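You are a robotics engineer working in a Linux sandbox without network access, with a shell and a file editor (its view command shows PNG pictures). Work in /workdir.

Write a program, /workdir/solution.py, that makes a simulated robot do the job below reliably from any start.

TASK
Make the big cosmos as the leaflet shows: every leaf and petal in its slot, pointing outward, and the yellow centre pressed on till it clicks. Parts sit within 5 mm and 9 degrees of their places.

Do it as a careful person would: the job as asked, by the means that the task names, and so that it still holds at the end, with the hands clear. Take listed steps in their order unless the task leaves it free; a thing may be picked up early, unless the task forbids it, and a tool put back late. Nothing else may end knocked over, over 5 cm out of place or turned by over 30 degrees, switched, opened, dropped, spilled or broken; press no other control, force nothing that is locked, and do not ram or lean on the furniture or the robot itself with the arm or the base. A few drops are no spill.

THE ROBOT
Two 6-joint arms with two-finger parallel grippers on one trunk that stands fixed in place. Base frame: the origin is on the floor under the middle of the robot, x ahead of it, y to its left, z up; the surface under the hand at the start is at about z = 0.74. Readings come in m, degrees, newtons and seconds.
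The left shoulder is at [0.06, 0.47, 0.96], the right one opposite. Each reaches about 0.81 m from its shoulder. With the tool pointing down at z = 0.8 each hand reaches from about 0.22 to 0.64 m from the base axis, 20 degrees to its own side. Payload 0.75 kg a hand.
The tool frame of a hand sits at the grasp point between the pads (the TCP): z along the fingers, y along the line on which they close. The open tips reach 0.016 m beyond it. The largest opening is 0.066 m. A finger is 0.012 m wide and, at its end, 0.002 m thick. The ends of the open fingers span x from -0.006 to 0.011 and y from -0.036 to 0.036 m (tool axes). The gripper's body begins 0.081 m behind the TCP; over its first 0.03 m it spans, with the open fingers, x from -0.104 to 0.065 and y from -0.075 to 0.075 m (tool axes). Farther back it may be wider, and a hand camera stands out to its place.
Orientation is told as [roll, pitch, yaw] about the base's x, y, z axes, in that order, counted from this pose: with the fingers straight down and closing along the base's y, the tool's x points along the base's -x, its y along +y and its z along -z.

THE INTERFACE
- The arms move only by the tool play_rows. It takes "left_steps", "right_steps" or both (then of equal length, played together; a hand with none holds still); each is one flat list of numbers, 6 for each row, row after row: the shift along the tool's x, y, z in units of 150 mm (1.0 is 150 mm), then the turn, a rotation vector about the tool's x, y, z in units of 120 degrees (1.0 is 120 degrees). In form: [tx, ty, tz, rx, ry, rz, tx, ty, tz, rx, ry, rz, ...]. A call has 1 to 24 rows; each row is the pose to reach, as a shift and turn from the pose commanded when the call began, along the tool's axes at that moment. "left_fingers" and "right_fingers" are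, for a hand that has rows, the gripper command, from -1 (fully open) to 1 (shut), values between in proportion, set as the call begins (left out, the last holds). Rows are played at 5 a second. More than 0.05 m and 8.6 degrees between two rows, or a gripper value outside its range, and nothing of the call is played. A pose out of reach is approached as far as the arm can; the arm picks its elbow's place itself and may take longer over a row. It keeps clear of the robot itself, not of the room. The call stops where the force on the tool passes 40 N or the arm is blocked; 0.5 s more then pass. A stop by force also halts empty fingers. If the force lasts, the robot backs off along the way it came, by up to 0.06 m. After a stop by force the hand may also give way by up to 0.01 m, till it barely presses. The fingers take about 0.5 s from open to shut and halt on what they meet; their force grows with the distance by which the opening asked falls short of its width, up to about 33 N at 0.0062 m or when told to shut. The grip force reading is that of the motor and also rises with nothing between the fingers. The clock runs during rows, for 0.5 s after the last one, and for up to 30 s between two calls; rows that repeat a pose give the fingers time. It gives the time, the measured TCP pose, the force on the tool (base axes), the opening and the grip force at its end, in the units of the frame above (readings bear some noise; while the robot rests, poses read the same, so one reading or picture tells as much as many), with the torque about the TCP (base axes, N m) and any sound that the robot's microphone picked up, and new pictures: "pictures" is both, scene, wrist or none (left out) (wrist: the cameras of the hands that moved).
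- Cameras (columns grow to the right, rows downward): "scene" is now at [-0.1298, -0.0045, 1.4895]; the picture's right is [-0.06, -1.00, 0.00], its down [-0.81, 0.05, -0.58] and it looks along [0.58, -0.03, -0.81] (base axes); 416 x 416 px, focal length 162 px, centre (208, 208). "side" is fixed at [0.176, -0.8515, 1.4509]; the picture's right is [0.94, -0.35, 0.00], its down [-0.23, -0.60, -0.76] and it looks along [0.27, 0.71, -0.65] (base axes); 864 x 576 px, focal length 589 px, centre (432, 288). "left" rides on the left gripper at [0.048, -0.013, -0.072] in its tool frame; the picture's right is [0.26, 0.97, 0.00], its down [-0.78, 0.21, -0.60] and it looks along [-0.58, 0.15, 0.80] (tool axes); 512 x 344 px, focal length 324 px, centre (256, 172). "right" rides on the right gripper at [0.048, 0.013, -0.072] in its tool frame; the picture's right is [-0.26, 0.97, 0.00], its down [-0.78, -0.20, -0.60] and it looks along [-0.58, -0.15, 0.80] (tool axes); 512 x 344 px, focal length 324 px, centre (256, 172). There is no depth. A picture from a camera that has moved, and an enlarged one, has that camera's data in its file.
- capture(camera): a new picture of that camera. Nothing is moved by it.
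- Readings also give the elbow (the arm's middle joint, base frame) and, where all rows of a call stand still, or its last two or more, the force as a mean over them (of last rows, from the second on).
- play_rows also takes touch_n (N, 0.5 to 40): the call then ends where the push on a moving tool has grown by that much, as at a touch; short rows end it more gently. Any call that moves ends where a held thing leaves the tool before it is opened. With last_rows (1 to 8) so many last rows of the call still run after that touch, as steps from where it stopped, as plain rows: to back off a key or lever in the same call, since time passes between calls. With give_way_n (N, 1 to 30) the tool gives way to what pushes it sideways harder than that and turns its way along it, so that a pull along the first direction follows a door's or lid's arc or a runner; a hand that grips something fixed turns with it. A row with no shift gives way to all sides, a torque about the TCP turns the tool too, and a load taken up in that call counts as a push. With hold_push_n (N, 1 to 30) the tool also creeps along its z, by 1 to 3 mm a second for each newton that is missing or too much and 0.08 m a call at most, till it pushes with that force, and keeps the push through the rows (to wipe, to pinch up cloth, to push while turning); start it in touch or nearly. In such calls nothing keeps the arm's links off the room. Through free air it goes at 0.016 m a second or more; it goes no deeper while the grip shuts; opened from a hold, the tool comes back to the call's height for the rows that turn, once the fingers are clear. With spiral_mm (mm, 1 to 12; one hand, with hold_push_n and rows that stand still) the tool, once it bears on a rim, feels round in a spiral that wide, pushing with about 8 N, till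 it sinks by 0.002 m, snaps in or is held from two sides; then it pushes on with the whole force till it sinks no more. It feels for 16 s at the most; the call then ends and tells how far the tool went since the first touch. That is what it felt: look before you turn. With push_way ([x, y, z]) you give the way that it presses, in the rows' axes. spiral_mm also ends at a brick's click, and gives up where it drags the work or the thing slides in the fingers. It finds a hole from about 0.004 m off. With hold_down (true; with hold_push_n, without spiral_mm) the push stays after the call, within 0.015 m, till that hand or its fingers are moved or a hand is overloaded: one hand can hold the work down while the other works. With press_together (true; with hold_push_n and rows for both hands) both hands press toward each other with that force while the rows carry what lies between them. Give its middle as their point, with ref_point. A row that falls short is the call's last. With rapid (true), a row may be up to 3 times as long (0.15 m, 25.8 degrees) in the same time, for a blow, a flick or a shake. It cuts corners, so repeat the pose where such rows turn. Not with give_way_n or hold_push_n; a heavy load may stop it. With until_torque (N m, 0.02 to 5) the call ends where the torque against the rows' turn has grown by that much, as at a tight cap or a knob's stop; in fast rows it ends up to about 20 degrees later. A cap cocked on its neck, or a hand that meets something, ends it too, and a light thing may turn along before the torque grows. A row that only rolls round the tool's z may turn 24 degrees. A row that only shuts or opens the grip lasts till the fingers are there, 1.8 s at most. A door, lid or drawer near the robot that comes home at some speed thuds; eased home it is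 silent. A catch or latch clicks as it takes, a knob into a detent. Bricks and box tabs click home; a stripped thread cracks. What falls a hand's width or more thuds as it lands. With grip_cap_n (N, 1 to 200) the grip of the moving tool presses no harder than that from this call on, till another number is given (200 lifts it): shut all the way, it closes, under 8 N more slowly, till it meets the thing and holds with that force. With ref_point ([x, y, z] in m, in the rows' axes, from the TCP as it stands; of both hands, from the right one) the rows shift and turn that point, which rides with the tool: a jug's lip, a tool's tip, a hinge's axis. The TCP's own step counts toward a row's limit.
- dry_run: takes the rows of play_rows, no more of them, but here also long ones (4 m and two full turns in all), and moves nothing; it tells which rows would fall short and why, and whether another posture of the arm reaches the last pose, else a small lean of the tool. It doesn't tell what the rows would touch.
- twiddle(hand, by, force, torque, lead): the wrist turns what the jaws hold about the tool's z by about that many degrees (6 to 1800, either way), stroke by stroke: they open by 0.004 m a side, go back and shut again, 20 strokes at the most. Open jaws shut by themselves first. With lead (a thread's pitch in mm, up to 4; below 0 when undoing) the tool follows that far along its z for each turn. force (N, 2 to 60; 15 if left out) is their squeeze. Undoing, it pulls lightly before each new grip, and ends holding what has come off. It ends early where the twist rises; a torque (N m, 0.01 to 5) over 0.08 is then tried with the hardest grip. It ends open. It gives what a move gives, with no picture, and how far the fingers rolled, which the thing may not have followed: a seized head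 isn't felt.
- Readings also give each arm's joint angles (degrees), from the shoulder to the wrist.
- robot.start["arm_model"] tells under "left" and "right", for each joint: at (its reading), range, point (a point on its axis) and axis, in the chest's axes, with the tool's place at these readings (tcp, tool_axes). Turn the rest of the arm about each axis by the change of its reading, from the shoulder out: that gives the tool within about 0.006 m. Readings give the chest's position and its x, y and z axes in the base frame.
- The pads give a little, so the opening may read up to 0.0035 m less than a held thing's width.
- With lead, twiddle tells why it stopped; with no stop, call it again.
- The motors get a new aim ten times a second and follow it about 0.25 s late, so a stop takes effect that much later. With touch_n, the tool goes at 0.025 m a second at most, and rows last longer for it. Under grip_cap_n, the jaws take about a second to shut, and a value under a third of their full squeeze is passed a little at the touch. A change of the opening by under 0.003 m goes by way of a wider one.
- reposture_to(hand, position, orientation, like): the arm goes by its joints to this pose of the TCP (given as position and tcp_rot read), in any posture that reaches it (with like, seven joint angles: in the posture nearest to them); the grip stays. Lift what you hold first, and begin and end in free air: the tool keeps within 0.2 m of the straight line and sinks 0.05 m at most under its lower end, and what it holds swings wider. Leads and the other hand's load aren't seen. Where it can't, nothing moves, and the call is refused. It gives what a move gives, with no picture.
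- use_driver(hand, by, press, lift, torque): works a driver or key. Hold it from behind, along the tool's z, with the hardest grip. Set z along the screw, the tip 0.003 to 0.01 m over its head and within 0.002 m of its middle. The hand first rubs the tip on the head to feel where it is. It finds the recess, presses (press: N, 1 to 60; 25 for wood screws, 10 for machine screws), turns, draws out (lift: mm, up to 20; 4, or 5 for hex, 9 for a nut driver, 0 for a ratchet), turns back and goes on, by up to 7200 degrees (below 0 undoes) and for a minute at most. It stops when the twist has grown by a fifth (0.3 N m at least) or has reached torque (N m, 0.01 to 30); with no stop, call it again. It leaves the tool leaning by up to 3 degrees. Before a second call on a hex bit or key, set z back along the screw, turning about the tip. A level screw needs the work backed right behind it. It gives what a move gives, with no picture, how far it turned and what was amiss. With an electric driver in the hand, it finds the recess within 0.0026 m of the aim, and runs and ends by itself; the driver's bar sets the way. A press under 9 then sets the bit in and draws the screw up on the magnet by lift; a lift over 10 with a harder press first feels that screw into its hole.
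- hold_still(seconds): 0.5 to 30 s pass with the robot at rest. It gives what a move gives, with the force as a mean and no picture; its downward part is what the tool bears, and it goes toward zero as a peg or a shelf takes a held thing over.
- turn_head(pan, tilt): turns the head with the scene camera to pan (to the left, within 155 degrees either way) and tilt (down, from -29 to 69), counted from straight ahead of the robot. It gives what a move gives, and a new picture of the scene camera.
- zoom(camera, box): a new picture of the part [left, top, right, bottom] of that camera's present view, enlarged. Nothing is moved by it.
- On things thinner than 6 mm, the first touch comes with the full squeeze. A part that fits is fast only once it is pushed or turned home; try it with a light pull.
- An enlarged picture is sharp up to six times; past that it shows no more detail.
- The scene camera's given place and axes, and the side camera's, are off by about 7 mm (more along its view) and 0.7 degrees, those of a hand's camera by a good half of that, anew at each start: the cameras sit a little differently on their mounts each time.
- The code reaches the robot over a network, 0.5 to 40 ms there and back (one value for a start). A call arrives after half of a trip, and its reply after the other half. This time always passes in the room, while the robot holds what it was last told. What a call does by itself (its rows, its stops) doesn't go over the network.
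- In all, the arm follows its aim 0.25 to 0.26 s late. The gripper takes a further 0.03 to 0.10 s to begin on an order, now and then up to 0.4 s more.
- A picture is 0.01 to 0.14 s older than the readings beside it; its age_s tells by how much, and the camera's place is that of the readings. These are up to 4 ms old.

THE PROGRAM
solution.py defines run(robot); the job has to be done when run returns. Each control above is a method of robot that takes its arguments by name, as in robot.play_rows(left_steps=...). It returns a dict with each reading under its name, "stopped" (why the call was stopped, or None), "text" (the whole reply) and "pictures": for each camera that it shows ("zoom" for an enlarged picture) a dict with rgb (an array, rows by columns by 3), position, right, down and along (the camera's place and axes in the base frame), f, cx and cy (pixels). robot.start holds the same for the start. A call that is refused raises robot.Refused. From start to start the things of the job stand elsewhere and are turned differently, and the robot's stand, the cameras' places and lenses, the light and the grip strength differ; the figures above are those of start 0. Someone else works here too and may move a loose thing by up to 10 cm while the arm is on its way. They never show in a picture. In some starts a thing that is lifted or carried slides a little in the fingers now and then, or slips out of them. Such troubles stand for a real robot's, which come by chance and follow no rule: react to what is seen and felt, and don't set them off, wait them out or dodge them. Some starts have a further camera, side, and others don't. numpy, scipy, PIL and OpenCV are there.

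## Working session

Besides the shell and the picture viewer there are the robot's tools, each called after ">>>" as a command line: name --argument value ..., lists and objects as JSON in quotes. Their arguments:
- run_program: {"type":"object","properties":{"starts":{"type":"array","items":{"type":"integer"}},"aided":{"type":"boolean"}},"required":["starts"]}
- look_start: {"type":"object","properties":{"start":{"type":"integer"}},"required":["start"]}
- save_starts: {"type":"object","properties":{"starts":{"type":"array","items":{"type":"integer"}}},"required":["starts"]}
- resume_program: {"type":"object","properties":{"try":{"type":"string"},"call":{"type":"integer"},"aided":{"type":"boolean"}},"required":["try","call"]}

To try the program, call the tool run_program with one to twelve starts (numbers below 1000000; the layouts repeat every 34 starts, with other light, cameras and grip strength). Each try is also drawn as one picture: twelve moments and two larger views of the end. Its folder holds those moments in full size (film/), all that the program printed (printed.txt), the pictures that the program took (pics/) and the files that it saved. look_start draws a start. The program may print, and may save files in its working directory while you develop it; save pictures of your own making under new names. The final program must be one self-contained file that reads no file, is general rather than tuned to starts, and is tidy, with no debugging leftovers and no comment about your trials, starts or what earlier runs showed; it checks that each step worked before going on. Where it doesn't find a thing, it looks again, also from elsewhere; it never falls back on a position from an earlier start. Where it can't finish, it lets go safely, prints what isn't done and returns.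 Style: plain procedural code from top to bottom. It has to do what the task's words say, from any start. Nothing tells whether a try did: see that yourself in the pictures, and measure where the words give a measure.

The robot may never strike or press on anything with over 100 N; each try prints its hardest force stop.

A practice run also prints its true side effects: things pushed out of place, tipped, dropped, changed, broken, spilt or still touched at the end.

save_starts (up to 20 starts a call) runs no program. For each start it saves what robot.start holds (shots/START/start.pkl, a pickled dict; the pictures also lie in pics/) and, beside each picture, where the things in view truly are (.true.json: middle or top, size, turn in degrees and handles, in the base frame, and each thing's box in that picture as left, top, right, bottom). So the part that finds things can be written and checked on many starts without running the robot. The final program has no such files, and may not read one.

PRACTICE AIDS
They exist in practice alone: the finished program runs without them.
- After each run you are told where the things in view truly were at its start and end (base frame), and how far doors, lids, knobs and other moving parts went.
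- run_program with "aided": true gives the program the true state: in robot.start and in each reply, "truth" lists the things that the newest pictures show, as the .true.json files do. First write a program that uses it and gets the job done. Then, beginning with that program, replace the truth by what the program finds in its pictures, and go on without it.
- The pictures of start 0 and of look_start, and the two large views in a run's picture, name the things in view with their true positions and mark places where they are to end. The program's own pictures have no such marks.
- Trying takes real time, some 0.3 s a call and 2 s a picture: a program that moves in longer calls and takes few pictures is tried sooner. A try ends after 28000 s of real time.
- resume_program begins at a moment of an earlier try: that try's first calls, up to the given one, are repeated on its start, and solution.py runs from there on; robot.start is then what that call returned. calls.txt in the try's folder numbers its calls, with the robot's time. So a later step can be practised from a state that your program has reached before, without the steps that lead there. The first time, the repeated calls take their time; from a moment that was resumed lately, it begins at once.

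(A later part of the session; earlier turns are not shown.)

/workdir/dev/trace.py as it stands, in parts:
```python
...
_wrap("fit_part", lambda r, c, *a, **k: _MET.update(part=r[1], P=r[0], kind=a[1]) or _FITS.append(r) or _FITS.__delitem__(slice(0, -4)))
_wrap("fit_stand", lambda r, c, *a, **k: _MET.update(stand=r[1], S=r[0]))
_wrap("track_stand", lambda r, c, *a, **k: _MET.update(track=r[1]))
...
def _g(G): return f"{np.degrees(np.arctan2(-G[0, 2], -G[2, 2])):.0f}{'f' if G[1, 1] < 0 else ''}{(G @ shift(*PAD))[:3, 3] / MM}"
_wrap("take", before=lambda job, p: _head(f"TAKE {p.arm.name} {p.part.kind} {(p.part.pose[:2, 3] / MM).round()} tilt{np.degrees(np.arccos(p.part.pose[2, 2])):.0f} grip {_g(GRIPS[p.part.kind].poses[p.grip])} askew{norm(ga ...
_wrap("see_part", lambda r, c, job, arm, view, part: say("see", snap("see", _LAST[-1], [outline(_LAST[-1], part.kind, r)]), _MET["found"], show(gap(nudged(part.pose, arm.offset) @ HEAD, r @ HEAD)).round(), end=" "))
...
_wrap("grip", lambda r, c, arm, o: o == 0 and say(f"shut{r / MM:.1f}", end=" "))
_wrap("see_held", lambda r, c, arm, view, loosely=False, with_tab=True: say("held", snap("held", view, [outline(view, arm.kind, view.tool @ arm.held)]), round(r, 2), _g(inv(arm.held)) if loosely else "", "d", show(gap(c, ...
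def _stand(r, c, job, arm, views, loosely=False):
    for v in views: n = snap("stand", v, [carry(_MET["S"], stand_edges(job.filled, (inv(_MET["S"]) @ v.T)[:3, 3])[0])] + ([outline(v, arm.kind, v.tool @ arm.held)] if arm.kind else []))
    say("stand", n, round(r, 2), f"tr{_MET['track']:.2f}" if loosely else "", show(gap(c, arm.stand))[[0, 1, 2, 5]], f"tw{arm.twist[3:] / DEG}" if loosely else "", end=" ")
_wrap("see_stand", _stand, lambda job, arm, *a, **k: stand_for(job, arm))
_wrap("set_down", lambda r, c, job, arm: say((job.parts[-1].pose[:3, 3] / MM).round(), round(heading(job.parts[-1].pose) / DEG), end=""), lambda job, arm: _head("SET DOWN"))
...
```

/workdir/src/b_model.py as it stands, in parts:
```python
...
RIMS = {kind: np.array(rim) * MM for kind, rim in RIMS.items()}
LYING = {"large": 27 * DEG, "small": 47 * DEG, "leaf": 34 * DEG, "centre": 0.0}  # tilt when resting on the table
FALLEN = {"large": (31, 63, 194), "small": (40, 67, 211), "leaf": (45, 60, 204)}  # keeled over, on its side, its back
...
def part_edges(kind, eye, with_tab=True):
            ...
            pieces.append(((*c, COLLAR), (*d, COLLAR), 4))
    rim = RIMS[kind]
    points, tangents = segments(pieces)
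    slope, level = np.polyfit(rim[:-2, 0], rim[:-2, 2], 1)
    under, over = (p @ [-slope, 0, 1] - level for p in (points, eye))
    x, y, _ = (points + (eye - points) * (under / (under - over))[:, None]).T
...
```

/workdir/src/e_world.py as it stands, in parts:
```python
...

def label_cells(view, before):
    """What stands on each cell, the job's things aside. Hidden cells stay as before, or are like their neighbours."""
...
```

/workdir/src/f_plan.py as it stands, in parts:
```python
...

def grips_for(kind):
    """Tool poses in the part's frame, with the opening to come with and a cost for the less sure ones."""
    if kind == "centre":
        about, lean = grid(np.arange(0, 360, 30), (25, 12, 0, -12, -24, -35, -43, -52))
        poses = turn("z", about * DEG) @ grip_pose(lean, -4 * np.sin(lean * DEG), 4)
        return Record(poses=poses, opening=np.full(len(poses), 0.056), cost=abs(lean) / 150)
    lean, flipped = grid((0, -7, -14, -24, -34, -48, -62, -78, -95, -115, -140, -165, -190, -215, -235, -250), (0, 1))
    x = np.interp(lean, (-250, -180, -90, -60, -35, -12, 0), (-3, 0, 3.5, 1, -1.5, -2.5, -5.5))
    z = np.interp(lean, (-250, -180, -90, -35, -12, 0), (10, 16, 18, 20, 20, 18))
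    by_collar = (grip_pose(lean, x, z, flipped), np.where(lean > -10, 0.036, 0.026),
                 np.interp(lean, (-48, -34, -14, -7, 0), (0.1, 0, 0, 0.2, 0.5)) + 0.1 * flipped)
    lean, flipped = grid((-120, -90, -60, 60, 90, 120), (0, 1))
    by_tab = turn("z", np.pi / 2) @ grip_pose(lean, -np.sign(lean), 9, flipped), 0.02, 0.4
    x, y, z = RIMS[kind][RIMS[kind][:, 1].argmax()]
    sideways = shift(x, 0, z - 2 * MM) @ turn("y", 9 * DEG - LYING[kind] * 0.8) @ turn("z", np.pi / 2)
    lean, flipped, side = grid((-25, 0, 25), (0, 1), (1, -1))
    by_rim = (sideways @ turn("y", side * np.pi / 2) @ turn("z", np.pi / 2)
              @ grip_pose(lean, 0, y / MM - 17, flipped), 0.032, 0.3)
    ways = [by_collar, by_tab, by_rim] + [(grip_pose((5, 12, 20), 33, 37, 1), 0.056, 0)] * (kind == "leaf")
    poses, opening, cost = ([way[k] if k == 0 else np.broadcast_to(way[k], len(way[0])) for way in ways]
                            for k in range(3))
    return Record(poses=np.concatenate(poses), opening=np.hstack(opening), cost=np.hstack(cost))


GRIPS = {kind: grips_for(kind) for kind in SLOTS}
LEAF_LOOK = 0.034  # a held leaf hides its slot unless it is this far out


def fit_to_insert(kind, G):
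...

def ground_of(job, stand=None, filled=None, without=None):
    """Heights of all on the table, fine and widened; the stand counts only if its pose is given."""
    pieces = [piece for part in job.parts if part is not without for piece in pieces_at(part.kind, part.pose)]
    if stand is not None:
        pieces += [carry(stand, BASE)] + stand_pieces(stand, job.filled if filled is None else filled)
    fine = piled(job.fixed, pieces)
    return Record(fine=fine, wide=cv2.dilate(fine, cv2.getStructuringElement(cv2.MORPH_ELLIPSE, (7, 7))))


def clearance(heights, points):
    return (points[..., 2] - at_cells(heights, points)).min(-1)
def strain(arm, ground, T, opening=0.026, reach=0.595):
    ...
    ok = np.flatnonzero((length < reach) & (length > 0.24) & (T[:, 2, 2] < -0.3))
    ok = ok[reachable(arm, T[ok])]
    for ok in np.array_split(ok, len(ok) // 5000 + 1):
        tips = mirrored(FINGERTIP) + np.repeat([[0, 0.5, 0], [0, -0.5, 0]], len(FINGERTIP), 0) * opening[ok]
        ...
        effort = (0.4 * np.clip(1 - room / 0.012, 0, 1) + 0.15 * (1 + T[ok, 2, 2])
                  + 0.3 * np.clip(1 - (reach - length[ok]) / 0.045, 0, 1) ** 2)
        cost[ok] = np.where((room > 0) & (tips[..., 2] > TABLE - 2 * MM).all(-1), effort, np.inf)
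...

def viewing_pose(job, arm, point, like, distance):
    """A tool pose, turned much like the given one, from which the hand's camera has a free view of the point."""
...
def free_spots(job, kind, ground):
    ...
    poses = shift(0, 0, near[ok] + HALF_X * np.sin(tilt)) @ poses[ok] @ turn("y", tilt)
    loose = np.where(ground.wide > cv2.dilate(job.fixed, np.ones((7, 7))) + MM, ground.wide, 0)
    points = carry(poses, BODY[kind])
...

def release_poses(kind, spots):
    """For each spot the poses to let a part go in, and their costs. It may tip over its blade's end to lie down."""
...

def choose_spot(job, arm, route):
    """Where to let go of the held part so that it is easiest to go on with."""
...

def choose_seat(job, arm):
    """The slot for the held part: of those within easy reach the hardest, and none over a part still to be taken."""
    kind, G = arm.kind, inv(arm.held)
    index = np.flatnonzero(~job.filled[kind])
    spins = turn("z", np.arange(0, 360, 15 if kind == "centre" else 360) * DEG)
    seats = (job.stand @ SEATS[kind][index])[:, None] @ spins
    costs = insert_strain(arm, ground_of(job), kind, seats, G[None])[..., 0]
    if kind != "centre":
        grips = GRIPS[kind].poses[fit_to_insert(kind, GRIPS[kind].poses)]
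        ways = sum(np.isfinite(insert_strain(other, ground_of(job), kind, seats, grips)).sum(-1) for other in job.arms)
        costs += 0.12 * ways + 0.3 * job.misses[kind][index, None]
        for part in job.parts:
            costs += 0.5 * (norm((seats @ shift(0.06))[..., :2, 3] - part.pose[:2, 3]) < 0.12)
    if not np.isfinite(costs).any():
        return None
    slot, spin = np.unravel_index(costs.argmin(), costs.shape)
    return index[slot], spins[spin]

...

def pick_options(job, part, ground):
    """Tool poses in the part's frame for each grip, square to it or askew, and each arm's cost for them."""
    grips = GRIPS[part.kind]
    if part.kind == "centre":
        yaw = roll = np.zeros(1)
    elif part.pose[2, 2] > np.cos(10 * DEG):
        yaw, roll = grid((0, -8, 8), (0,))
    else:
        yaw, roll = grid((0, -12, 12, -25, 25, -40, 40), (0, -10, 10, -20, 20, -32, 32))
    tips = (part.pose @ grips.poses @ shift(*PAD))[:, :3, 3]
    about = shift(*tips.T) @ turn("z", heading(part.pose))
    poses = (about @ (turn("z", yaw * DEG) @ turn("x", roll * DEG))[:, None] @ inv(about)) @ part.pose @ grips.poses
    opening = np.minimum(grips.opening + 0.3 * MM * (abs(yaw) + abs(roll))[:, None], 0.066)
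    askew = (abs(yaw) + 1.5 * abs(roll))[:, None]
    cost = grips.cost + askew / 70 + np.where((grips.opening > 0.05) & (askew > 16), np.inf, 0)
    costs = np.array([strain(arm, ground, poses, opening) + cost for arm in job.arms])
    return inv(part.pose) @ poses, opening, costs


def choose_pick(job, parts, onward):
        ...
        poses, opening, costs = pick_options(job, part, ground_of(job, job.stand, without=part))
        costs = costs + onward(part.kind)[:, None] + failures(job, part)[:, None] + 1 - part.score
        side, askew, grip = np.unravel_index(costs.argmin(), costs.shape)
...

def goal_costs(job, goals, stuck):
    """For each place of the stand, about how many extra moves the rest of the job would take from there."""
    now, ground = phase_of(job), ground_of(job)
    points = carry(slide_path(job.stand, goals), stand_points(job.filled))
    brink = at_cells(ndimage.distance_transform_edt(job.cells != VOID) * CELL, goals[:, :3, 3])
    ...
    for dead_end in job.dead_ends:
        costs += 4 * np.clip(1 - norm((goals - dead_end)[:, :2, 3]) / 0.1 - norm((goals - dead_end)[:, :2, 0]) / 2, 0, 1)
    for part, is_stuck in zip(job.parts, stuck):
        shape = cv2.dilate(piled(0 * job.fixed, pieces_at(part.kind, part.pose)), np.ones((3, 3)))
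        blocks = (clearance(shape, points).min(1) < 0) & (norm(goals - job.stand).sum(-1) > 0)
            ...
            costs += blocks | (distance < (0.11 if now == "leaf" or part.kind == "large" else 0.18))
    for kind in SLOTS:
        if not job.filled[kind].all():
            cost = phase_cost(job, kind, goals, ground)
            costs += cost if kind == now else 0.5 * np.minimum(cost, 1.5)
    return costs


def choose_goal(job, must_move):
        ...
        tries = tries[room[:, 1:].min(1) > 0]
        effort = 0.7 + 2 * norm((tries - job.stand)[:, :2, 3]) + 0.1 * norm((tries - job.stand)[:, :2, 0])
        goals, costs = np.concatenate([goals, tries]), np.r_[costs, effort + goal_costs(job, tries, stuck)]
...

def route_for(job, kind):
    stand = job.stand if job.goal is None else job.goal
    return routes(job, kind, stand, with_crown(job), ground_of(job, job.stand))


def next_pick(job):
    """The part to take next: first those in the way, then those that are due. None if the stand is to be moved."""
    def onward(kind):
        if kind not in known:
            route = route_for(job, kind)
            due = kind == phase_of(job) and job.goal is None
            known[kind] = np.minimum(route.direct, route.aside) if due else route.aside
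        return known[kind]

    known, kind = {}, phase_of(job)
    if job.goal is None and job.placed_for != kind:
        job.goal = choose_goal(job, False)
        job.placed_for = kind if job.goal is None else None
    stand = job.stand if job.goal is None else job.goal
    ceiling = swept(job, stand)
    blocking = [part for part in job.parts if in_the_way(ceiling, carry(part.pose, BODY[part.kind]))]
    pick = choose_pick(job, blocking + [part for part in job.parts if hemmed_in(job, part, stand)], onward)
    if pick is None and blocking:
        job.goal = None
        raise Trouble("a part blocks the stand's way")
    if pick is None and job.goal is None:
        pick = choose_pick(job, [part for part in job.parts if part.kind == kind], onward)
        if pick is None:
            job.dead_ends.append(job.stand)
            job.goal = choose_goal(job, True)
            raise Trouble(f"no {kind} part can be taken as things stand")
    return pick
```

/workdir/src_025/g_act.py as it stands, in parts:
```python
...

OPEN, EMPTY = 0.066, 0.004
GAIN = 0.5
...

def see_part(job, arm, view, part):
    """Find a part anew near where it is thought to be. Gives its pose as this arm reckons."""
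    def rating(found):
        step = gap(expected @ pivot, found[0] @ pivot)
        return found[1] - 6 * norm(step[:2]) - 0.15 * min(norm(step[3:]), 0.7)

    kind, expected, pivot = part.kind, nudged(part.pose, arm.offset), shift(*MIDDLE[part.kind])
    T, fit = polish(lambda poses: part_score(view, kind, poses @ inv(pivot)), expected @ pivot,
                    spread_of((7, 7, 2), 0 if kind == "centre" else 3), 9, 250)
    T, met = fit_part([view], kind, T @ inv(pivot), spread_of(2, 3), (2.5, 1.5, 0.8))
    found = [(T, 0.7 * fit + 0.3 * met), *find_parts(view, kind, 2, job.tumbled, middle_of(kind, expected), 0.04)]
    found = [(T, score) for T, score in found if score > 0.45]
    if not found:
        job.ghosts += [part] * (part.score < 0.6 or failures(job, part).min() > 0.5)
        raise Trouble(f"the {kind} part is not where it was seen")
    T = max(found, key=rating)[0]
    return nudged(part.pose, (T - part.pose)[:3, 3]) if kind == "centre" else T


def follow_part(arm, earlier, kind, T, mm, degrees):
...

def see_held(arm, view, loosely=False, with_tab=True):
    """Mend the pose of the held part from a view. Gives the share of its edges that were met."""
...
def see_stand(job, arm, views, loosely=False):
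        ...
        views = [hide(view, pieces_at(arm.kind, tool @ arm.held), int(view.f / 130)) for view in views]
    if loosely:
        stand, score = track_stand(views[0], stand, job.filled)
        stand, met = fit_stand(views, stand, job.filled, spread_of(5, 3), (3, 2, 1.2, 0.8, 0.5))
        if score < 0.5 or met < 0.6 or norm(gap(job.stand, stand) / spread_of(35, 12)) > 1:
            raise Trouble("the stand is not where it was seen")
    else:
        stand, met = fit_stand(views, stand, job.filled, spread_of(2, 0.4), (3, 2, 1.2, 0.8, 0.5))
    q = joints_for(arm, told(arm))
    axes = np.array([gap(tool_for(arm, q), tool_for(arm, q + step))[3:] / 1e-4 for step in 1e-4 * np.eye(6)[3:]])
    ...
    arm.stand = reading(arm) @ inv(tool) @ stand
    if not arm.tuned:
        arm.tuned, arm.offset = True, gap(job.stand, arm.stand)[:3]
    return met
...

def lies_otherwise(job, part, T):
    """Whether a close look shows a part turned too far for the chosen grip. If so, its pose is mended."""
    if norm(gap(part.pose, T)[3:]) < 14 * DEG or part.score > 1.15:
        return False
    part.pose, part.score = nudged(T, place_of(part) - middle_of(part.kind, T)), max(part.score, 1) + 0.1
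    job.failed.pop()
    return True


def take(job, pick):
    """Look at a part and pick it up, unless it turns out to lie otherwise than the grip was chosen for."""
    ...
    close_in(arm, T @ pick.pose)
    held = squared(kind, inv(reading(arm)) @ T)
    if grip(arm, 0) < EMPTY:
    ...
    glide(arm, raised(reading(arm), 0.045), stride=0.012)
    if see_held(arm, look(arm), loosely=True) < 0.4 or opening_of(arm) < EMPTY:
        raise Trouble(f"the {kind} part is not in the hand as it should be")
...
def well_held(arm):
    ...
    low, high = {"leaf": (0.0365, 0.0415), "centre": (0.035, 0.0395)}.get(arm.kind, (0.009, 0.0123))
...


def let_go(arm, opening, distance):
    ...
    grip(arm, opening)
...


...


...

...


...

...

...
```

```bash
cd /workdir; python - <<'E'
import sys; sys.path.insert(0,'tools')
from ed import *
F='src/f_plan.py'
sub('src/b_model.py','''LYING = {''','''BLADES = {kind: np.polyfit(rim[:-2, 0], rim[:-2, 2], 1) for kind, rim in RIMS.items()}  # z as a line in x
LYING = {''')
sub('src/b_model.py','''    rim = RIMS[kind]
    points, tangents = segments(pieces)
    slope, level = np.polyfit(rim[:-2, 0], rim[:-2, 2], 1)
''','''    rim, (slope, level), (points, tangents) = RIMS[kind], BLADES[kind], segments(pieces)
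''')
redef(F,'grips_for','''
def grips_for(kind):
    """Tool poses in the part's frame, with the opening to come with and a cost for the less sure ones."""
    def add(poses, opening, cost):
        grips.extend((pose, *rest) for pose, *rest in zip(poses, *np.broadcast_arrays(opening, cost, poses[:, 0, 0])))

    grips = []
    if kind == "centre":
        about, lean = grid(SPINS, (25, 12, 0, -12, -24, -35, -43, -52))
        add(turn("z", about) @ grip_pose(lean, -4 * np.sin(lean * DEG), 4), 0.056, abs(lean) / 150)
    else:
        lean, flipped = grid((0, -7, -14, -24, -34, -48, -62, -78, -95, -115, -140, -165, -190, -215, -240), (0, 1))
        x = np.interp(lean, (-250, -180, -90, -60, -35, -12, 0), (-3, 0, 3.5, 1, -1.5, -2.5, -5.5))
        z = np.interp(lean, (-250, -180, -90, -35, -12, 0), (10, 16, 18, 20, 20, 18))
        add(grip_pose(lean, x, z, flipped), np.where(lean > -10, 0.036, 0.026),
            np.interp(lean, (-48, -34, -14, -7, 0), (0.1, 0, 0, 0.2, 0.5)) + 0.1 * flipped)
        # a part that lies on its side is taken across its tab, or by the blade's upper rim
        lean, flipped = grid((-120, -90, -60, 60, 90, 120), (0, 1))
        add(turn("z", np.pi / 2) @ grip_pose(lean, -np.sign(lean), 9, flipped), 0.02, 0.5)
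        x, y, z = RIMS[kind][RIMS[kind][:, 1].argmax()]
        lean, flipped, side = grid((-25, 0, 25), (0, 1), (1, -1))
        add(shift(x, 0, z - 2 * MM) @ turn("y", -np.arctan(BLADES[kind][0])) @ turn("x", side * np.pi / 2)
            @ grip_pose(lean, 0, y / MM - 17, flipped), 0.032, 0.3)
    if kind == "leaf":
        add(grip_pose((5, 12, 20), 33, 37, 1), 0.056, 0)
    poses, opening, cost, _ = (np.array(column) for column in zip(*grips))
    return Record(poses=poses, opening=opening, cost=cost)
''')
sub(F,'''        grips.extend((pose, *rest) for pose, *rest in zip(poses, *np.broadcast_arrays(opening, cost, poses[:, 0, 0])))
''','''        grips.extend(zip(poses, np.broadcast_to(opening, len(poses)), np.broadcast_to(cost, len(poses))))
''')
sub(F,'poses, opening, cost, _ = (np.array','poses, opening, cost = (np.array')
sub(F,'''GRIPS = {kind''','''SPINS = np.arange(0, 360, 30) * DEG
GRIPS = {kind''')
redef(F,'ground_of','''
def ground_of(job, stand=None, filled=None, without=None):
    """Heights of all on the table, fine and widened; the stand counts only if its pose is given."""
    fine = piled(job.fixed, [piece for part in job.parts if part is not without
                             for piece in pieces_at(part.kind, part.pose)])
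    if stand is not None:
        flower = piled(0 * fine, stand_pieces(raised(stand, 0.008), job.filled if filled is None else filled))
        fine = np.maximum(piled(fine, [carry(stand, BASE)]), widened(flower, 2))
    return Record(fine=fine, wide=widened(fine, 3))
''')
sub('src/e_world.py','''def label_cells(''','''def widened(heights, cells):
    return cv2.dilate(heights, cv2.getStructuringElement(cv2.MORPH_ELLIPSE, (2 * cells + 1,) * 2))


def label_cells(''')
sub(F,'''    ok = ok[reachable(arm, T[ok])]
''','''    play_room = np.zeros(len(T))
    play_room[ok] = joint_room(arm, T[ok])
    ok = np.flatnonzero(play_room > 0)
''')
sub(F,'''                  + 0.3 * np.clip(1 - (reach - length[ok]) / 0.045, 0, 1) ** 2)''','''                  + 0.3 * np.clip(1 - np.minimum((reach - length[ok]) / 0.045, play_room[ok] / 0.16), 0, 1) ** 2)''')
sub(F,'''def viewing_pose(''','''def slot_costs(job, kind, stands):
    """For each arm, each place of the stand, each empty slot and each grip, the strain of putting a part in."""
    usable, ground = fit_to_insert(kind, GRIPS[kind].poses), ground_of(job)
    seats = stands[..., None, :, :] @ SEATS[kind][~job.filled[kind]]
    costs = np.full((2, *seats.shape[:-2], len(usable)), np.inf, "f4")
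    costs[..., usable] = [insert_strain(arm, ground, kind, seats, GRIPS[kind].poses[usable]) for arm in job.arms]
    if kind == "centre":  # it may be turned at will
        return np.tile(costs.reshape(*costs.shape[:-1], len(SPINS), -1).min(-2), len(SPINS))
    return costs


def viewing_pose(''')
sub(F,'loose = np.where(ground.wide > cv2.dilate(job.fixed, np.ones((7, 7))) + MM, ground.wide, 0)','loose = np.where(ground.wide > widened(job.fixed, 3) + MM, ground.wide, 0)')
redef(F,'release_poses','''
def releases_for(kind):
    """Poses to let a part go in, in the frame of the spot where it is to lie, and how unsure each is.

    The first ones have it lie or tip over its blade's end. From the others it drops and rolls, to lie as it may.
    """
    if kind == "centre":
        return Record(poses=turn("z", SPINS), risk=0 * SPINS)
    more, tip = np.array([0, 20 * DEG, 72 * DEG - LYING[kind], 82 * DEG - LYING[kind]]), shift(*RIMS[kind][-1])
    roll, tilt, height = grid(np.arange(-60, 61, 15), (-25, 0, 25, 45), (0, 0.02))
    rolled = on_ground(kind, turn("x", roll * DEG) @ turn("y", LYING[kind] + tilt * DEG), height)
    return Record(poses=np.concatenate([tip @ turn("y", more) @ inv(tip), turn("y", -LYING[kind]) @ rolled]),
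                  risk=np.r_[np.array([0, 0.2, 0.5, 0.7]) * (1 + (kind == "leaf")),
                             1.5 + abs(roll) / 25 + abs(tilt) / 60 + height / 0.03])


RELEASES = {kind: releases_for(kind) for kind in SLOTS}
''')
redef(F,'routes','''
def route_for(job, kind):
    """What it takes to get a part into the stand: for each arm and grip, and from each free spot.

    It counts on the stand being at its goal. Setting a part down costs 1.
    """
    stand, grips = job.stand if job.goal is None else job.goal, GRIPS[kind]
    ground, later = ground_of(job, job.stand), ground_of(job, stand, with_crown(job))
    spots = free_spots(job, kind, later)
    spots = spots[~in_the_way(ndimage.minimum_filter(swept(job, stand), 7), carry(spots, BODY[kind]))]
    direct = slot_costs(job, kind, stand).min(1)
    if kind != phase_of(job):
        direct = np.minimum(direct, np.where(fit_to_insert(kind, grips.poses), 1.2, np.inf))
    take = np.array([strain(arm, later, spots[:, None] @ grips.poses, grips.opening) + grips.cost
                     for arm in job.arms])
    put = np.array([np.min([strain(arm, ground, spots[:, None] @ (release @ grips.poses)) + risk
                            for release, risk in zip(RELEASES[kind].poses[:4], RELEASES[kind].risk)], 0)
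                    for arm in job.arms])
    put = np.minimum(put, put.min(2, keepdims=True) + 3)
    onward = direct
    for _ in range(4):
        value = (take + onward[:, None]).min((0, 2))
        aside = 1 + (put + value[:, None]).min(1, initial=np.inf)
        onward = np.minimum(direct, aside)
    return Record(direct=direct, aside=aside, spots=spots, value=value)
''')
s=open('/workdir/'+F).read(); a=s.rindex('def route_for(job, kind):'); b=s.index('def next_pick'); open('/workdir/'+F,'w').write(s[:a]+s[b:])
redef(F,'choose_spot','''
def choose_spot(job, arm):
    """Where to let go of the held part so that it is easiest to go on with: that pose, the spot, and the risk."""
    route, releases, ground = route_for(job, arm.kind), RELEASES[arm.kind], ground_of(job, job.stand)
    costs = np.array([strain(arm, ground, route.spots @ (release @ inv(arm.held))) + np.minimum(route.value, 9) + risk
                      for release, risk in zip(releases.poses, releases.risk)])
    if not np.isfinite(costs).any():
        raise Trouble("there is no room to set the part down")
    way, spot = np.unravel_index(costs.argmin(), costs.shape)
    return route.spots[spot] @ releases.poses[way], route.spots[spot], releases.risk[way]
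''')
redef(F,'choose_seat','''
def choose_seat(job, arm):
    """The slot for the held part: of those within easy reach the hardest, and none over a part still to be taken."""
    kind, index = arm.kind, np.flatnonzero(~job.filled[arm.kind])
    spins = turn("z", np.arange(0, 360, 15 if kind == "centre" else 360) * DEG)
    seats = (job.stand @ SEATS[kind][index])[:, None] @ spins
    costs = insert_strain(arm, ground_of(job), kind, seats, inv(arm.held)[None])[..., 0]
    if kind != "centre":
        ways = np.isfinite(slot_costs(job, kind, job.stand)).sum((0, 2))
        costs += (0.08 * ways + 0.3 * job.misses[kind][index])[:, None]
        for part in job.parts:
            costs += 0.5 * (norm((seats @ shift(0.06))[..., :2, 3] - part.pose[:2, 3]) < 0.12)
    if not np.isfinite(costs).any():
        return None
    slot, spin = np.unravel_index(costs.argmin(), costs.shape)
    return index[slot], spins[spin]
''')
redef(F,'pick_options','''
def pick_options(job, part, ground):
    """Tool poses in the part's frame for each grip, square to it or askew, and each arm's cost for them."""
    grips = GRIPS[part.kind]
    if part.kind == "centre":
        yaw = roll = np.zeros(1)
    elif part.pose[2, 2] > np.cos(10 * DEG):
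        yaw, roll = grid((0, -8, 8), (0,))
    else:
        yaw, roll = grid((0, -12, 12, -25, 25, -38, 38), (0, -10, 10, -20, 20, -30, 30))
    square = part.pose @ grips.poses
    about = shift(*(square @ shift(*PAD))[:, :3, 3].T) @ turn("z", heading(square))
    poses = about @ (turn("z", yaw * DEG) @ turn("x", roll * DEG))[:, None] @ inv(about) @ square
    opening = np.minimum(grips.opening + 0.3 * MM * (abs(yaw) + abs(roll))[:, None], 0.066)
    askew = (abs(yaw) + 1.3 * abs(roll))[:, None]
    cost = grips.cost + askew / 100 + (askew / 40) ** 2 + np.where((grips.opening > 0.05) & (askew > 16), np.inf, 0)
    costs = np.array([strain(arm, ground, poses, opening) + cost for arm in job.arms])
    return inv(part.pose) @ poses, opening, costs + failures(job, part)[:, None]
''')
sub(F,'costs = costs + onward(part.kind)[:, None] + failures(job, part)[:, None] + 1 - part.score','costs = costs + onward(part.kind)[:, None] + 1 - part.score')
sub(F,'''        costs += 4 * np.clip(1 - norm((goals - dead_end)[:, :2, 3]) / 0.1 - norm((goals - dead_end)[:, :2, 0]) / 2, 0, 1)
''','''        away = (goals - dead_end)[:, :2]
        costs += 4 * np.clip(1 - norm(away[..., 3]) / 0.1 - norm(away[..., 0]) / 2, 0, 1)
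''')
sub(F,'''    now, ground = phase_of(job), ground_of(job)
    points''','''    now = phase_of(job)
    points''')
sub(F,'cv2.dilate(piled(0 * job.fixed, pieces_at(part.kind, part.pose)), np.ones((3, 3)))','widened(piled(0 * job.fixed, pieces_at(part.kind, part.pose)), 1)')
sub(F,'''    for kind in SLOTS:
        if not job.filled[kind].all():
            cost = phase_cost(job, kind, goals, ground)
            costs += cost if kind == now else 0.5 * np.minimum(cost, 1.5)
    return costs
''','''    kinds = [kind for kind in SLOTS if not job.filled[kind].all()]
    return costs + sum(weight * phase_cost(job, kind, goals) for kind, weight in zip(kinds, (1, 0.15)))
''')
redef(F,'phase_cost','')
sub(F,'''def goal_costs(''','''def grip_costs(job, part):
    """For each arm and grip, about what it takes to have the part held so, if need be by way of the table."""
    costs = pick_options(job, part, ground_of(job, without=part))[2].min(1)
    best = costs.min(1, keepdims=True)
    return np.minimum(np.minimum(costs, 3), np.minimum(best + 1.2, best[::-1] + 1.8)).astype("f4")


def phase_cost(job, kind, goals):
    """For each place of the stand, about how many extra moves the parts of this kind would take.

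    The next part counts in full, the others less, since the stand can be moved again for them.
    """
    slots, rows, total = slot_costs(job, kind, goals), np.arange(len(goals)), 0
    grips = [grip_costs(job, part)[:, None, None] for part in job.parts if part.kind == kind] or [0]
    pairs = np.stack([(slots + costs).min((0, 3)) for costs in grips], 1)
    for most in [6] + [0.9] * (min(pairs.shape[1:]) - 1):
        part, slot = np.unravel_index(pairs.reshape(len(goals), -1).argmin(1), pairs.shape[1:])
        total += np.minimum(pairs[rows, part, slot], most)
        pairs[rows, part] = pairs[rows, :, slot] = np.inf
    return total


def goal_costs(''')
sub(F,'effort = 0.7 + 2 *','effort = 0.8 + 2 *')
redef(F,'next_pick','''
def next_pick(job):
    """The part to take next: first those in the way, then those that are due. None if the stand is to be moved."""
    def onward(kind):
        if (kind, job.goal is None) not in known:
            route = route_for(job, kind)
            due = kind == now and job.goal is None
            known[kind, job.goal is None] = np.minimum(route.direct, route.aside) if due else route.aside
        return known[kind, job.goal is None]

    known, now, pick = {}, phase_of(job), None
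    if job.goal is None:
        pick = choose_pick(job, [part for part in job.parts if part.kind == now], onward)
        job.dead_ends += [job.stand] * (pick is None)
        if pick is None or job.may_slide and (pick.cost > 1 or not job.filled[now].any()):
            job.goal, job.may_slide = choose_goal(job, pick is None), False
        if pick is None and job.goal is None:
            raise Trouble(f"no {now} part can be taken as things stand")
    stand = job.stand if job.goal is None else job.goal
    ceiling = swept(job, stand)
    blocking = [part for part in job.parts if in_the_way(ceiling, carry(part.pose, BODY[part.kind]))]
    first = choose_pick(job, blocking + [part for part in job.parts if hemmed_in(job, part, stand)], onward)
    if first is None and blocking:
        job.dead_ends, job.goal = job.dead_ends + [job.goal], None
        raise Trouble("a part blocks the stand's way")
    return first or (pick if job.goal is None else None)
''')
G='src/g_act.py'
sub(G,'OPEN, EMPTY = 0.066, 0.004','OPEN, EMPTY = 0.066, 0.001')
redef(G,'see_part','''
def see_part(job, arm, view, part):
    """Find a part anew near where it is thought to be. Gives its pose as this arm reckons."""
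    def rating(found):
        step = gap(part.pose @ pivot, found[0] @ pivot)
        return found[1] - 5 * norm(step[:2]) - 0.1 * min(norm(step[3:]), 0.5)

    kind, pivot, view = part.kind, shift(*MIDDLE[part.kind]), Record(**{**vars(view), "T": nudged(view.T, -arm.offset)})
    T, fit = polish(lambda poses: part_score(view, kind, poses @ inv(pivot)), part.pose @ pivot,
                    spread_of((7, 7, 2), 0 if kind == "centre" else 3), 9, 250)
    T, met = fit_part([view], kind, T @ inv(pivot), spread_of(2, 3), (2.5, 1.5, 0.8))
    found = [(T, 0.7 * fit + 0.3 * met), *find_parts(view, kind, 2, True, place_of(part), 0.04)]
    found = [(T, score) for T, score in found if score > 0.45]
    if not found:
        job.ghosts += [part] * int(part.score < 0.6 or failures(job, part).min() > 0.5)
        raise Trouble(f"the {kind} part is not where it was seen")
    T = max(found, key=rating)[0]
    return nudged(nudged(part.pose, (T - part.pose)[:3, 3]) if kind == "centre" else T, arm.offset)
''')
redef(G,'see_held','''
def see_held(arm, views, loosely=False, with_tab=True):
    """Mend the pose of the held part from these views. Gives the share of its edges that were met."""
    def score(steps):
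        return part_score(views[0], kind, pad @ steps @ inv(pad) @ T)

    def fit(step, freedom, reaches=(4, 3, 2, 1.2, 0.8, 0.5, 0.4)):
        found, met = fit_part(views, kind, pad @ step @ inv(pad) @ T, freedom * play_room, reaches, with_tab)
        return found, met, met - min(0.01 * norm(gap(T @ HEAD, found @ HEAD) / spread_of(1, 2)), 0.15)

    kind, tool = arm.kind, views[0].tool
    T, pad = tool @ arm.held, tool @ shift(*PAD) @ shift(0, 0, -0.005)
    play_room = spread_of(1, 2) if kind in ("leaf", "centre") else spread_of((1, 0.3, 1), (0.6, 2, 0.6))
    swung = turn("y", np.arange(-40, 41, 4) * DEG * (kind != "centre"))
    fits = [fit(swung[10], 1, (2, 1.2, 0.8, 0.5, 0.4))]
    if loosely or fits[0][1] < 0.75:
        near = [polish(score, step, 2.5 * play_room, 8, 250)[0] for step in (swung[10], swung[score(swung).argmax()])]
        fits += [fit(step, 2.5) for step in (*near, *swung[8:13:2])]
    if with_tab and max(met for _, met, _ in fits) < 0.6:
        fits += [fit(polish(score, step, spread_of(5, 12 * (kind != "centre")), 10, 400)[0], 3) for step in swung[::4]]
    T, arm.met, _ = max(fits, key=lambda fit: fit[2])
    arm.held = inv(tool) @ T
    return arm.met
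''')
sub(G,'''    if loosely:
        stand, score = track_stand(views[0], stand, job.filled)
        stand, met = fit_stand(views, stand, job.filled, spread_of(5, 3), (3, 2, 1.2, 0.8, 0.5))
        if score < 0.5 or met < 0.6 or norm(gap(job.stand, stand) / spread_of(35, 12)) > 1:
            raise Trouble("the stand is not where it was seen")
    else:
        stand, met = fit_stand(views, stand, job.filled, spread_of(2, 0.4), (3, 2, 1.2, 0.8, 0.5))
''','''    fits = [] if loosely else [fit_stand(views, stand, job.filled, spread_of(2, 0.4), (3, 2, 1.2, 0.8, 0.5))]
    if loosely or fits[0][1] < 0.42:
        fits += [fit_stand(views, start, job.filled, spread_of(5, 3 if loosely else 1), (5, 4, 3, 2, 1.2, 0.8, 0.5))
                 for start in (stand, *(track_stand(views[0], stand, job.filled, mm)[0] for mm in (4, 9)))]
    stand, met = max(fits, key=lambda fit: fit[1])
    if met < (0.42 if loosely else 0.25) or norm(gap(job.stand, stand) / spread_of(40, 14)) > 1:
        raise Trouble("the stand is not where it was seen")
''')
redef(G,'squared','''
def squared(held, G):
    """How a part lies in the hand once the pads have centred it and turned it square for the grip G."""
    across = held[:3, :3] @ G[:3, 1]
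    held = nudged(shift(*PAD), np.r_[0, 0, 0, np.cross(across, [0, 1, 0])]) @ shift(*-PAD) @ held
    return nudged(held, [0, -carry(held @ G, PAD[None])[0, 1], 0])
''')
redef(G,'lies_otherwise','''
def lies_otherwise(job, part, T):
    """Whether a close look shows a part turned too far for the chosen grip. If so, its pose is mended."""
    if norm(gap(part.pose, T)[3:]) < 14 * DEG:
        return False
    if part.score < SEEN_CLOSELY:
        job.failed.pop()
    part.pose, part.score = nudged(T, place_of(part) - middle_of(part.kind, T)), SEEN_CLOSELY
    return True
''')
sub(G,'''    if not arm.tuned:
        visit_stand''','''    if not arm.tuned and norm((job.stand[:3, 3] - arm.shoulder)[:2]) < 0.68:
        visit_stand''')
sub(G,'held = squared(kind, inv(reading(arm)) @ T)','held = squared(inv(reading(arm)) @ T, GRIPS[kind].poses[pick.grip])')
sub(G,'see_held(arm, look(arm), loosely=True)','see_held(arm, [look(arm)], loosely=True)')
sub(G,'see_held(arm, look(arm), with_tab=False)','see_held(arm, [look(arm)], with_tab=False)')
sub(G,'arm.met > 0.55 and fit_to_insert','arm.met > 0.5 and fit_to_insert')
redef(G,'set_down','''
def set_down(job, arm):
    """Lay the held part on a free spot, and ease the fingers off it so that it doesn't keel over."""
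    release, spot, risk = choose_spot(job, arm)
    T = nudged(release, arm.offset) @ inv(arm.held)
    travel(arm, raised(T, 0.025))
    glide(arm, raised(T, 0.008), GAIN)
    if opening_of(arm) < EMPTY:
        raise Trouble(f"the {arm.kind} part has left the hand")
    unsure = risk > 0.4 or arm.met < 0.5
    glide(arm, raised(T, 0 if unsure else -0.004), stride=0.004)
    relax(arm)
    job.parts.append(Record(kind=arm.kind, pose=spot, score=0.9))
    job.stale, job.tumbled, arm.kind = job.stale or unsure, job.tumbled or unsure, None
    grip(arm, opening_of(arm) + 0.004)
    let_go(arm, OPEN if unsure else min(opening_of(arm) + 0.016, OPEN), 0.045)
''')
redef(G,'let_go','''
def let_go(arm, opening, distance):
    arm.kind = None
    grip(arm, opening)
    glide(arm, drawn_back(reading(arm), distance), stride=0.02)
''')
sub(G,'job.stand, job.placed_for = goal, phase_of(job)','job.stand = goal')
sub(G,'''FIRST_LOOK = {"leaf": (LEAF_LOOK, 0, 0.125), "large": (-0.055, 0, 0.05), "small": (-0.035, 0, 0.06),
              "centre": (0, 0, 0.06)}
AIM = {"leaf": (1.4 * MM, -0.3 * MM), "large": (-0.6 * MM, 0), "small": (-1.1 * MM, 0), "centre": (0, 0)}
NUDGES = np.array([(0, 0), (0, 0), (1.5, 0), (-1.5, 0), (0, 1.5), (0, -1.5), (2.8, 0), (-2.8, 0)]) * MM
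''','''FIRST_LOOK = {"leaf": (LEAF_LOOK, 0, 0.125), "large": (-0.055, 0, 0.05), "small": (-0.042, 0, 0.06)}
AIM = {"leaf": (1.4 * MM, -0.3 * MM), "large": (-1.2 * MM, 0), "small": (-1.6 * MM, 0)}
NUDGES = np.array([(0, 0), (-1.2, 0), (0, 0), (1.5, 0), (0, 1.5), (0, -1.5), (-2.6, 0), (2.8, 0)]) * MM
''')
redef(G,'see_both','''
def see_both(job, arm, loosely=False, zoom_on=None):
    """Look at the held part and the stand; closely too, if a point is given."""
    views = [look(arm)] + ([] if zoom_on is None else [look(arm, zoom_on, 0.03)])
    in_front = [carry(arm.stand, piece) for piece in (BOSS, PEG)] if arm.kind == "small" and not loosely else []
    held_views = [hide(view, in_front, int(view.f / 200)) for view in views[:1 if arm.kind == "leaf" else 2]]
    if see_held(arm, held_views) < 0.35 or opening_of(arm) < EMPTY:
        raise Trouble(f"the {arm.kind} part has left the hand")
    see_stand(job, arm, views, loosely)
''')
redef(G,'see_from_both_sides','''
def beside_peg(arm, stand, slot, side, height):
    """The tool pose that holds the centre to one side of the peg, which it would hide from above."""
    T = stand @ slot @ shift(0, 0, height) @ inv(arm.held)
    return nudged(T, (0.038 * side * T[:3, 1] + 0.3 * (height - 0.02) * T[:3, 0]) * [1, 1, 0])


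def see_from_both_sides(job, arm, slot):
    """Find the peg. Errors of the two looks cancel."""
    stands = []
    for side in (1, -1):
        glide(arm, beside_peg(arm, arm.stand, slot, side, 0.025), GAIN)
        see_both(job, arm)
        stands.append(arm.stand)
    arm.stand = nudged(stands[0], gap(*stands) / 2)
''')
sub(G,'''    glide(arm, holding(arm, slot, 0, 0, 0.035), GAIN)
    for nudge in NUDGES:
        see_from_both_sides(job, arm, slot, 0.023)
''','''    for nudge in NUDGES:
        see_from_both_sides(job, arm, slot)
''')
sub(G,'''    job.misses[kind][index] += 1
    travel(arm, stand_for(job, arm) @ slot @ shift(*FIRST_LOOK[kind]) @ inv(arm.held))
''','''    job.misses[kind][index], job.may_slide, stand = job.misses[kind][index] + 1, True, stand_for(job, arm)
    travel(arm, beside_peg(arm, stand, slot, 1, 0.05) if kind == "centre"
           else stand @ slot @ shift(*FIRST_LOOK[kind]) @ inv(arm.held))
''')
H='src/h_run.py'
sub(H,'job.placed_for = job.goal = None','job.goal, job.may_slide = None, True')
sub(H,'stand=None, goal=None, placed_for=None, parts','tilt=50, stand=None, goal=None, may_slide=True, parts')
redef(H,'recover','''
def recover(job):
    """After any trouble: forget what is not truly held, get the hands clear, and look at everything anew."""
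    job.shaken, job.stale, job.tumbled = False, True, True
    for arm in job.arms:
        if opening_of(arm) < EMPTY:
            arm.kind = None
        if not arm.parked:
            if not arm.kind:
                grip(arm, min(opening_of(arm) + 0.015, OPEN))
            play(arm, line(arm.aim, drawn_back(arm.aim, 0.035), 0.02))
''')
sub(G,'job.filled[kind][index], job.tumbled = False, True','job.filled[kind][index] = False')
T='dev/trace.py'
sub(T,'''lambda r, c, arm, view, loosely=False, with_tab=True: say("held", snap("held", view, [outline(view, arm.kind, view.tool @ arm.held)])''','''lambda r, c, arm, views, loosely=False, with_tab=True: say("held", snap("held", views[0], [outline(views[0], arm.kind, views[0].tool @ arm.held)])''')
sub(T,'''f"tr{_MET['track']:.2f}" if loosely else "", ''','')
sub(T,'''_wrap("fit_stand", lambda r, c, *a, **k: _MET.update(stand=r[1], S=r[0]))''','''_SFITS = []
_wrap("fit_stand", lambda r, c, *a, **k: _SFITS.append(r) or _MET.update(stand=max(f[1] for f in _SFITS), S=max(_SFITS, key=lambda f: f[1])[0]))''')
sub(T,'_wrap("see_stand", _stand, lambda job, arm, *a, **k: stand_for(job, arm))','_wrap("see_stand", _stand, lambda job, arm, *a, **k: _SFITS.clear() or stand_for(job, arm))\n_wrap("choose_spot", lambda r, c, job, arm: say(f"risk{r[2]:.1f}", end=" "))\n_wrap("unflip", before=lambda arm: say("UNFLIP", arm.reply[arm.name + "_joint angles"], end=" "))')
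sub(T,'''tilt{np.degrees(np.arccos(p.part.pose[2, 2])):.0f} grip {_g''','''up{(p.part.pose[2, :3] * 100).astype(int)} grip{p.grip} {_g''')
E
./mk.sh dev/trace.py dev/lim.py; awk 'length>120{print FILENAME": "FNR}' src/*.py; python -m pyflakes solution.py 2>&1 | head; grep -n "placed_for\|reachable\|release_poses\|routes(" src/*.py
```

```text
python3.13: No module named pyflakes
```

```bash
cd /workdir; cat > dev/t_plan.py <<'E'
exec(open('/workdir/dev/off.py').read())
import zlib,re,time
def states(run):
    d=sorted(glob.glob(f'/workdir/runs/{run}*'))[0]; S=load(d+'/states.pkl')
    for k in S:
        j=pickle.loads(zlib.decompress(S[k])); j.cells=j.cells.astype(int); j.fixed=heights_of(j.cells); j.may_slide=True; j.tilt=50; yield k,j
def g(G): return f"{np.degrees(np.arctan2(-G[0, 2], -G[2, 2])):.0f}{'f' if G[1, 1] < 0 else ''}"
if __name__=='__main__':
  for run in sys.argv[1:]:
    n=0
    for k,j in states(run):
        if any(a.kind for a in j.arms): continue
        n+=1
        if n%3!=1: continue
        j.goal=None; j.failed=[]; t0=time.time()
        try:
            p=next_pick(j); s=f'{p.arm.name} {p.part.kind} grip {p.grip} {g(p.pose)} cost {p.cost:.2f}' if p else 'slide'
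        except Trouble as e: s=str(e)
        print(run,k,phase_of(j),int((~j.filled[phase_of(j)]).sum()),(j.stand[:2,3]/MM).round(),round(heading(j.stand)/DEG),'->',None if j.goal is None else ((j.goal[:2,3]/MM).round(),round(heading(j.goal)/DEG)),s,f'{time.time()-t0:.1f}s',flush=True)
E
python dev/t_plan.py 025_start7 > tmp/p7.txt 2>&1 & python dev/t_plan.py 025_start0 > tmp/p0.txt 2>&1; wait; cat tmp/p7.txt tmp/p0.txt
```

```text
025_start7 7 leaf 2 [597. -86.] 4 -> None right leaf grip 54 5f cost 0.17 2.5s
025_start7 81 leaf 1 [ 509. -172.] -53 -> None right leaf grip 54 5f cost 0.37 0.7s
Traceback (most recent call last):
  File "/workdir/dev/t_plan.py", line 17, in <module>
    p=next_pick(j); s=f'{p.arm.name} {p.part.kind} grip {p.grip} {g(p.pose)} cost {p.cost:.2f}' if p else 'slide'
  File "/workdir/src/f_plan.py", line 400, in next_pick
    job.goal, job.may_slide = choose_goal(job, pick is None), False
                              ~~~~~~~~~~~^^^^^^^^^^^^^^^^^^^
  File "/workdir/src/f_plan.py", line 378, in choose_goal
    goals, costs = np.concatenate([goals, tries]), np.r_[costs, effort + goal_costs(job, tries, stuck)]
                                                                         ~~~~~~~~~~^^^^^^^^^^^^^^^^^^^
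  File "/workdir/src/f_plan.py", line 364, in goal_costs
    return costs + sum(weight * phase_cost(job, kind, goals) for kind, weight in zip(kinds, (1, 0.15)))
                   ~~~^^^^^^^^^^^^^^^^^^^^^^^^^^^^^^^^^^^^^^^^^^^^^^^^^^^^^^^^^^^^^^^^^^^^^^^^^^^^^^^^^
  File "/workdir/src/f_plan.py", line 364, in <genexpr>
    return costs + sum(weight * phase_cost(job, kind, goals) for kind, weight in zip(kinds, (1, 0.15)))
                                ~~~~~~~~~~^^^^^^^^^^^^^^^^^^
  File "/workdir/src/f_plan.py", line 340, in phase_cost
    part, slot = np.unravel_index(pairs.reshape(len(goals), -1).argmin(1), pairs.shape[1:])
                                  ~~~~~~~~~~~~~^^^^^^^^^^^^^^^^
ValueError: cannot reshape array of size 0 into shape (0,newaxis)
025_start0 7 leaf 2 [522.   6.] -68 -> (array([479.,  41.]), -68) slide 3.4s
025_start0 82 leaf 1 [ 450. -125.] -58 -> None right leaf grip 54 5f cost 0.11 1.4s
025_start0 169 large 8 [ 451. -124.] -58 -> (array([371.,  31.]), -78) left large grip 4 -14 cost 1.06 4.2s
025_start0 275 large 7 [354. -22.] 10 -> None left large grip 6 -24 cost 0.08 3.1s
025_start0 426 large 5 [355. -23.] 11 -> None right small grip 8 -34 cost 1.30 3.1s
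025_start0 624 large 3 [355. -23.] 11 -> None right small grip 6 -23 cost 2.42 3.5s
025_start0 729 large 2 [351. -21.] 10 -> None left large grip 2 -7 cost 0.68 1.9s
025_start0 840 large 1 [352. -19.] 10 -> None left large grip 4 -14 cost 0.36 1.9s
025_start0 954 small 3 [352. -19.] 10 -> None left small grip 6 -24 cost 0.27 2.0s
025_start0 1050 small 1 [352. -20.] 10 -> (array([416., -32.]), 122) right small grip 14 -78 cost 1.70 6.7s
025_start0 1099 small 1 [352. -20.] 10 -> (array([405., -85.]), -46) slide 6.2s
025_start0 1154 small 1 [352. -20.] 10 -> (array([391., -63.]), -108) slide 6.1s
```

```bash
cd /workdir; cat > tmp/t.py <<'E'
exec(open('/workdir/dev/t_plan.py').read().split("if __name__")[0])
ims=[]
for k,j in states('025_start7'):
    if phase_of(j)=='large':
        P=carry(j.stand,stand_points(j.filled)); H=np.where(j.cells == VOID, TABLE + 0.01, j.fixed - 5 * MM)
        bad=P[:,2]<at_cells(H,P); print(k,j.stand[:2,3],bad.sum(),P[bad].round(3).tolist(),at_cells(j.cells,P[bad])); ims.append(map_image(j,3)); break
mont(ims,'/workdir/tmp/a.png',1,1080)
E
python tmp/t.py; python tools/sl.py 025_start7 survey 1 1400 >/dev/null; python - <<'E'
import cv2
a=cv2.imread('/workdir/tmp/a.png'); cv2.imwrite('/workdir/tmp/b.png',a[:1050])
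E
python tmp/t.py > /dev/null
```

```text
125 [ 0.5 -0.2] 4 [[0.427, -0.163, 0.737], [0.427, -0.184, 0.737], [0.498, -0.255, 0.737], [0.519, -0.255, 0.737]] [1 1 1 1]
```

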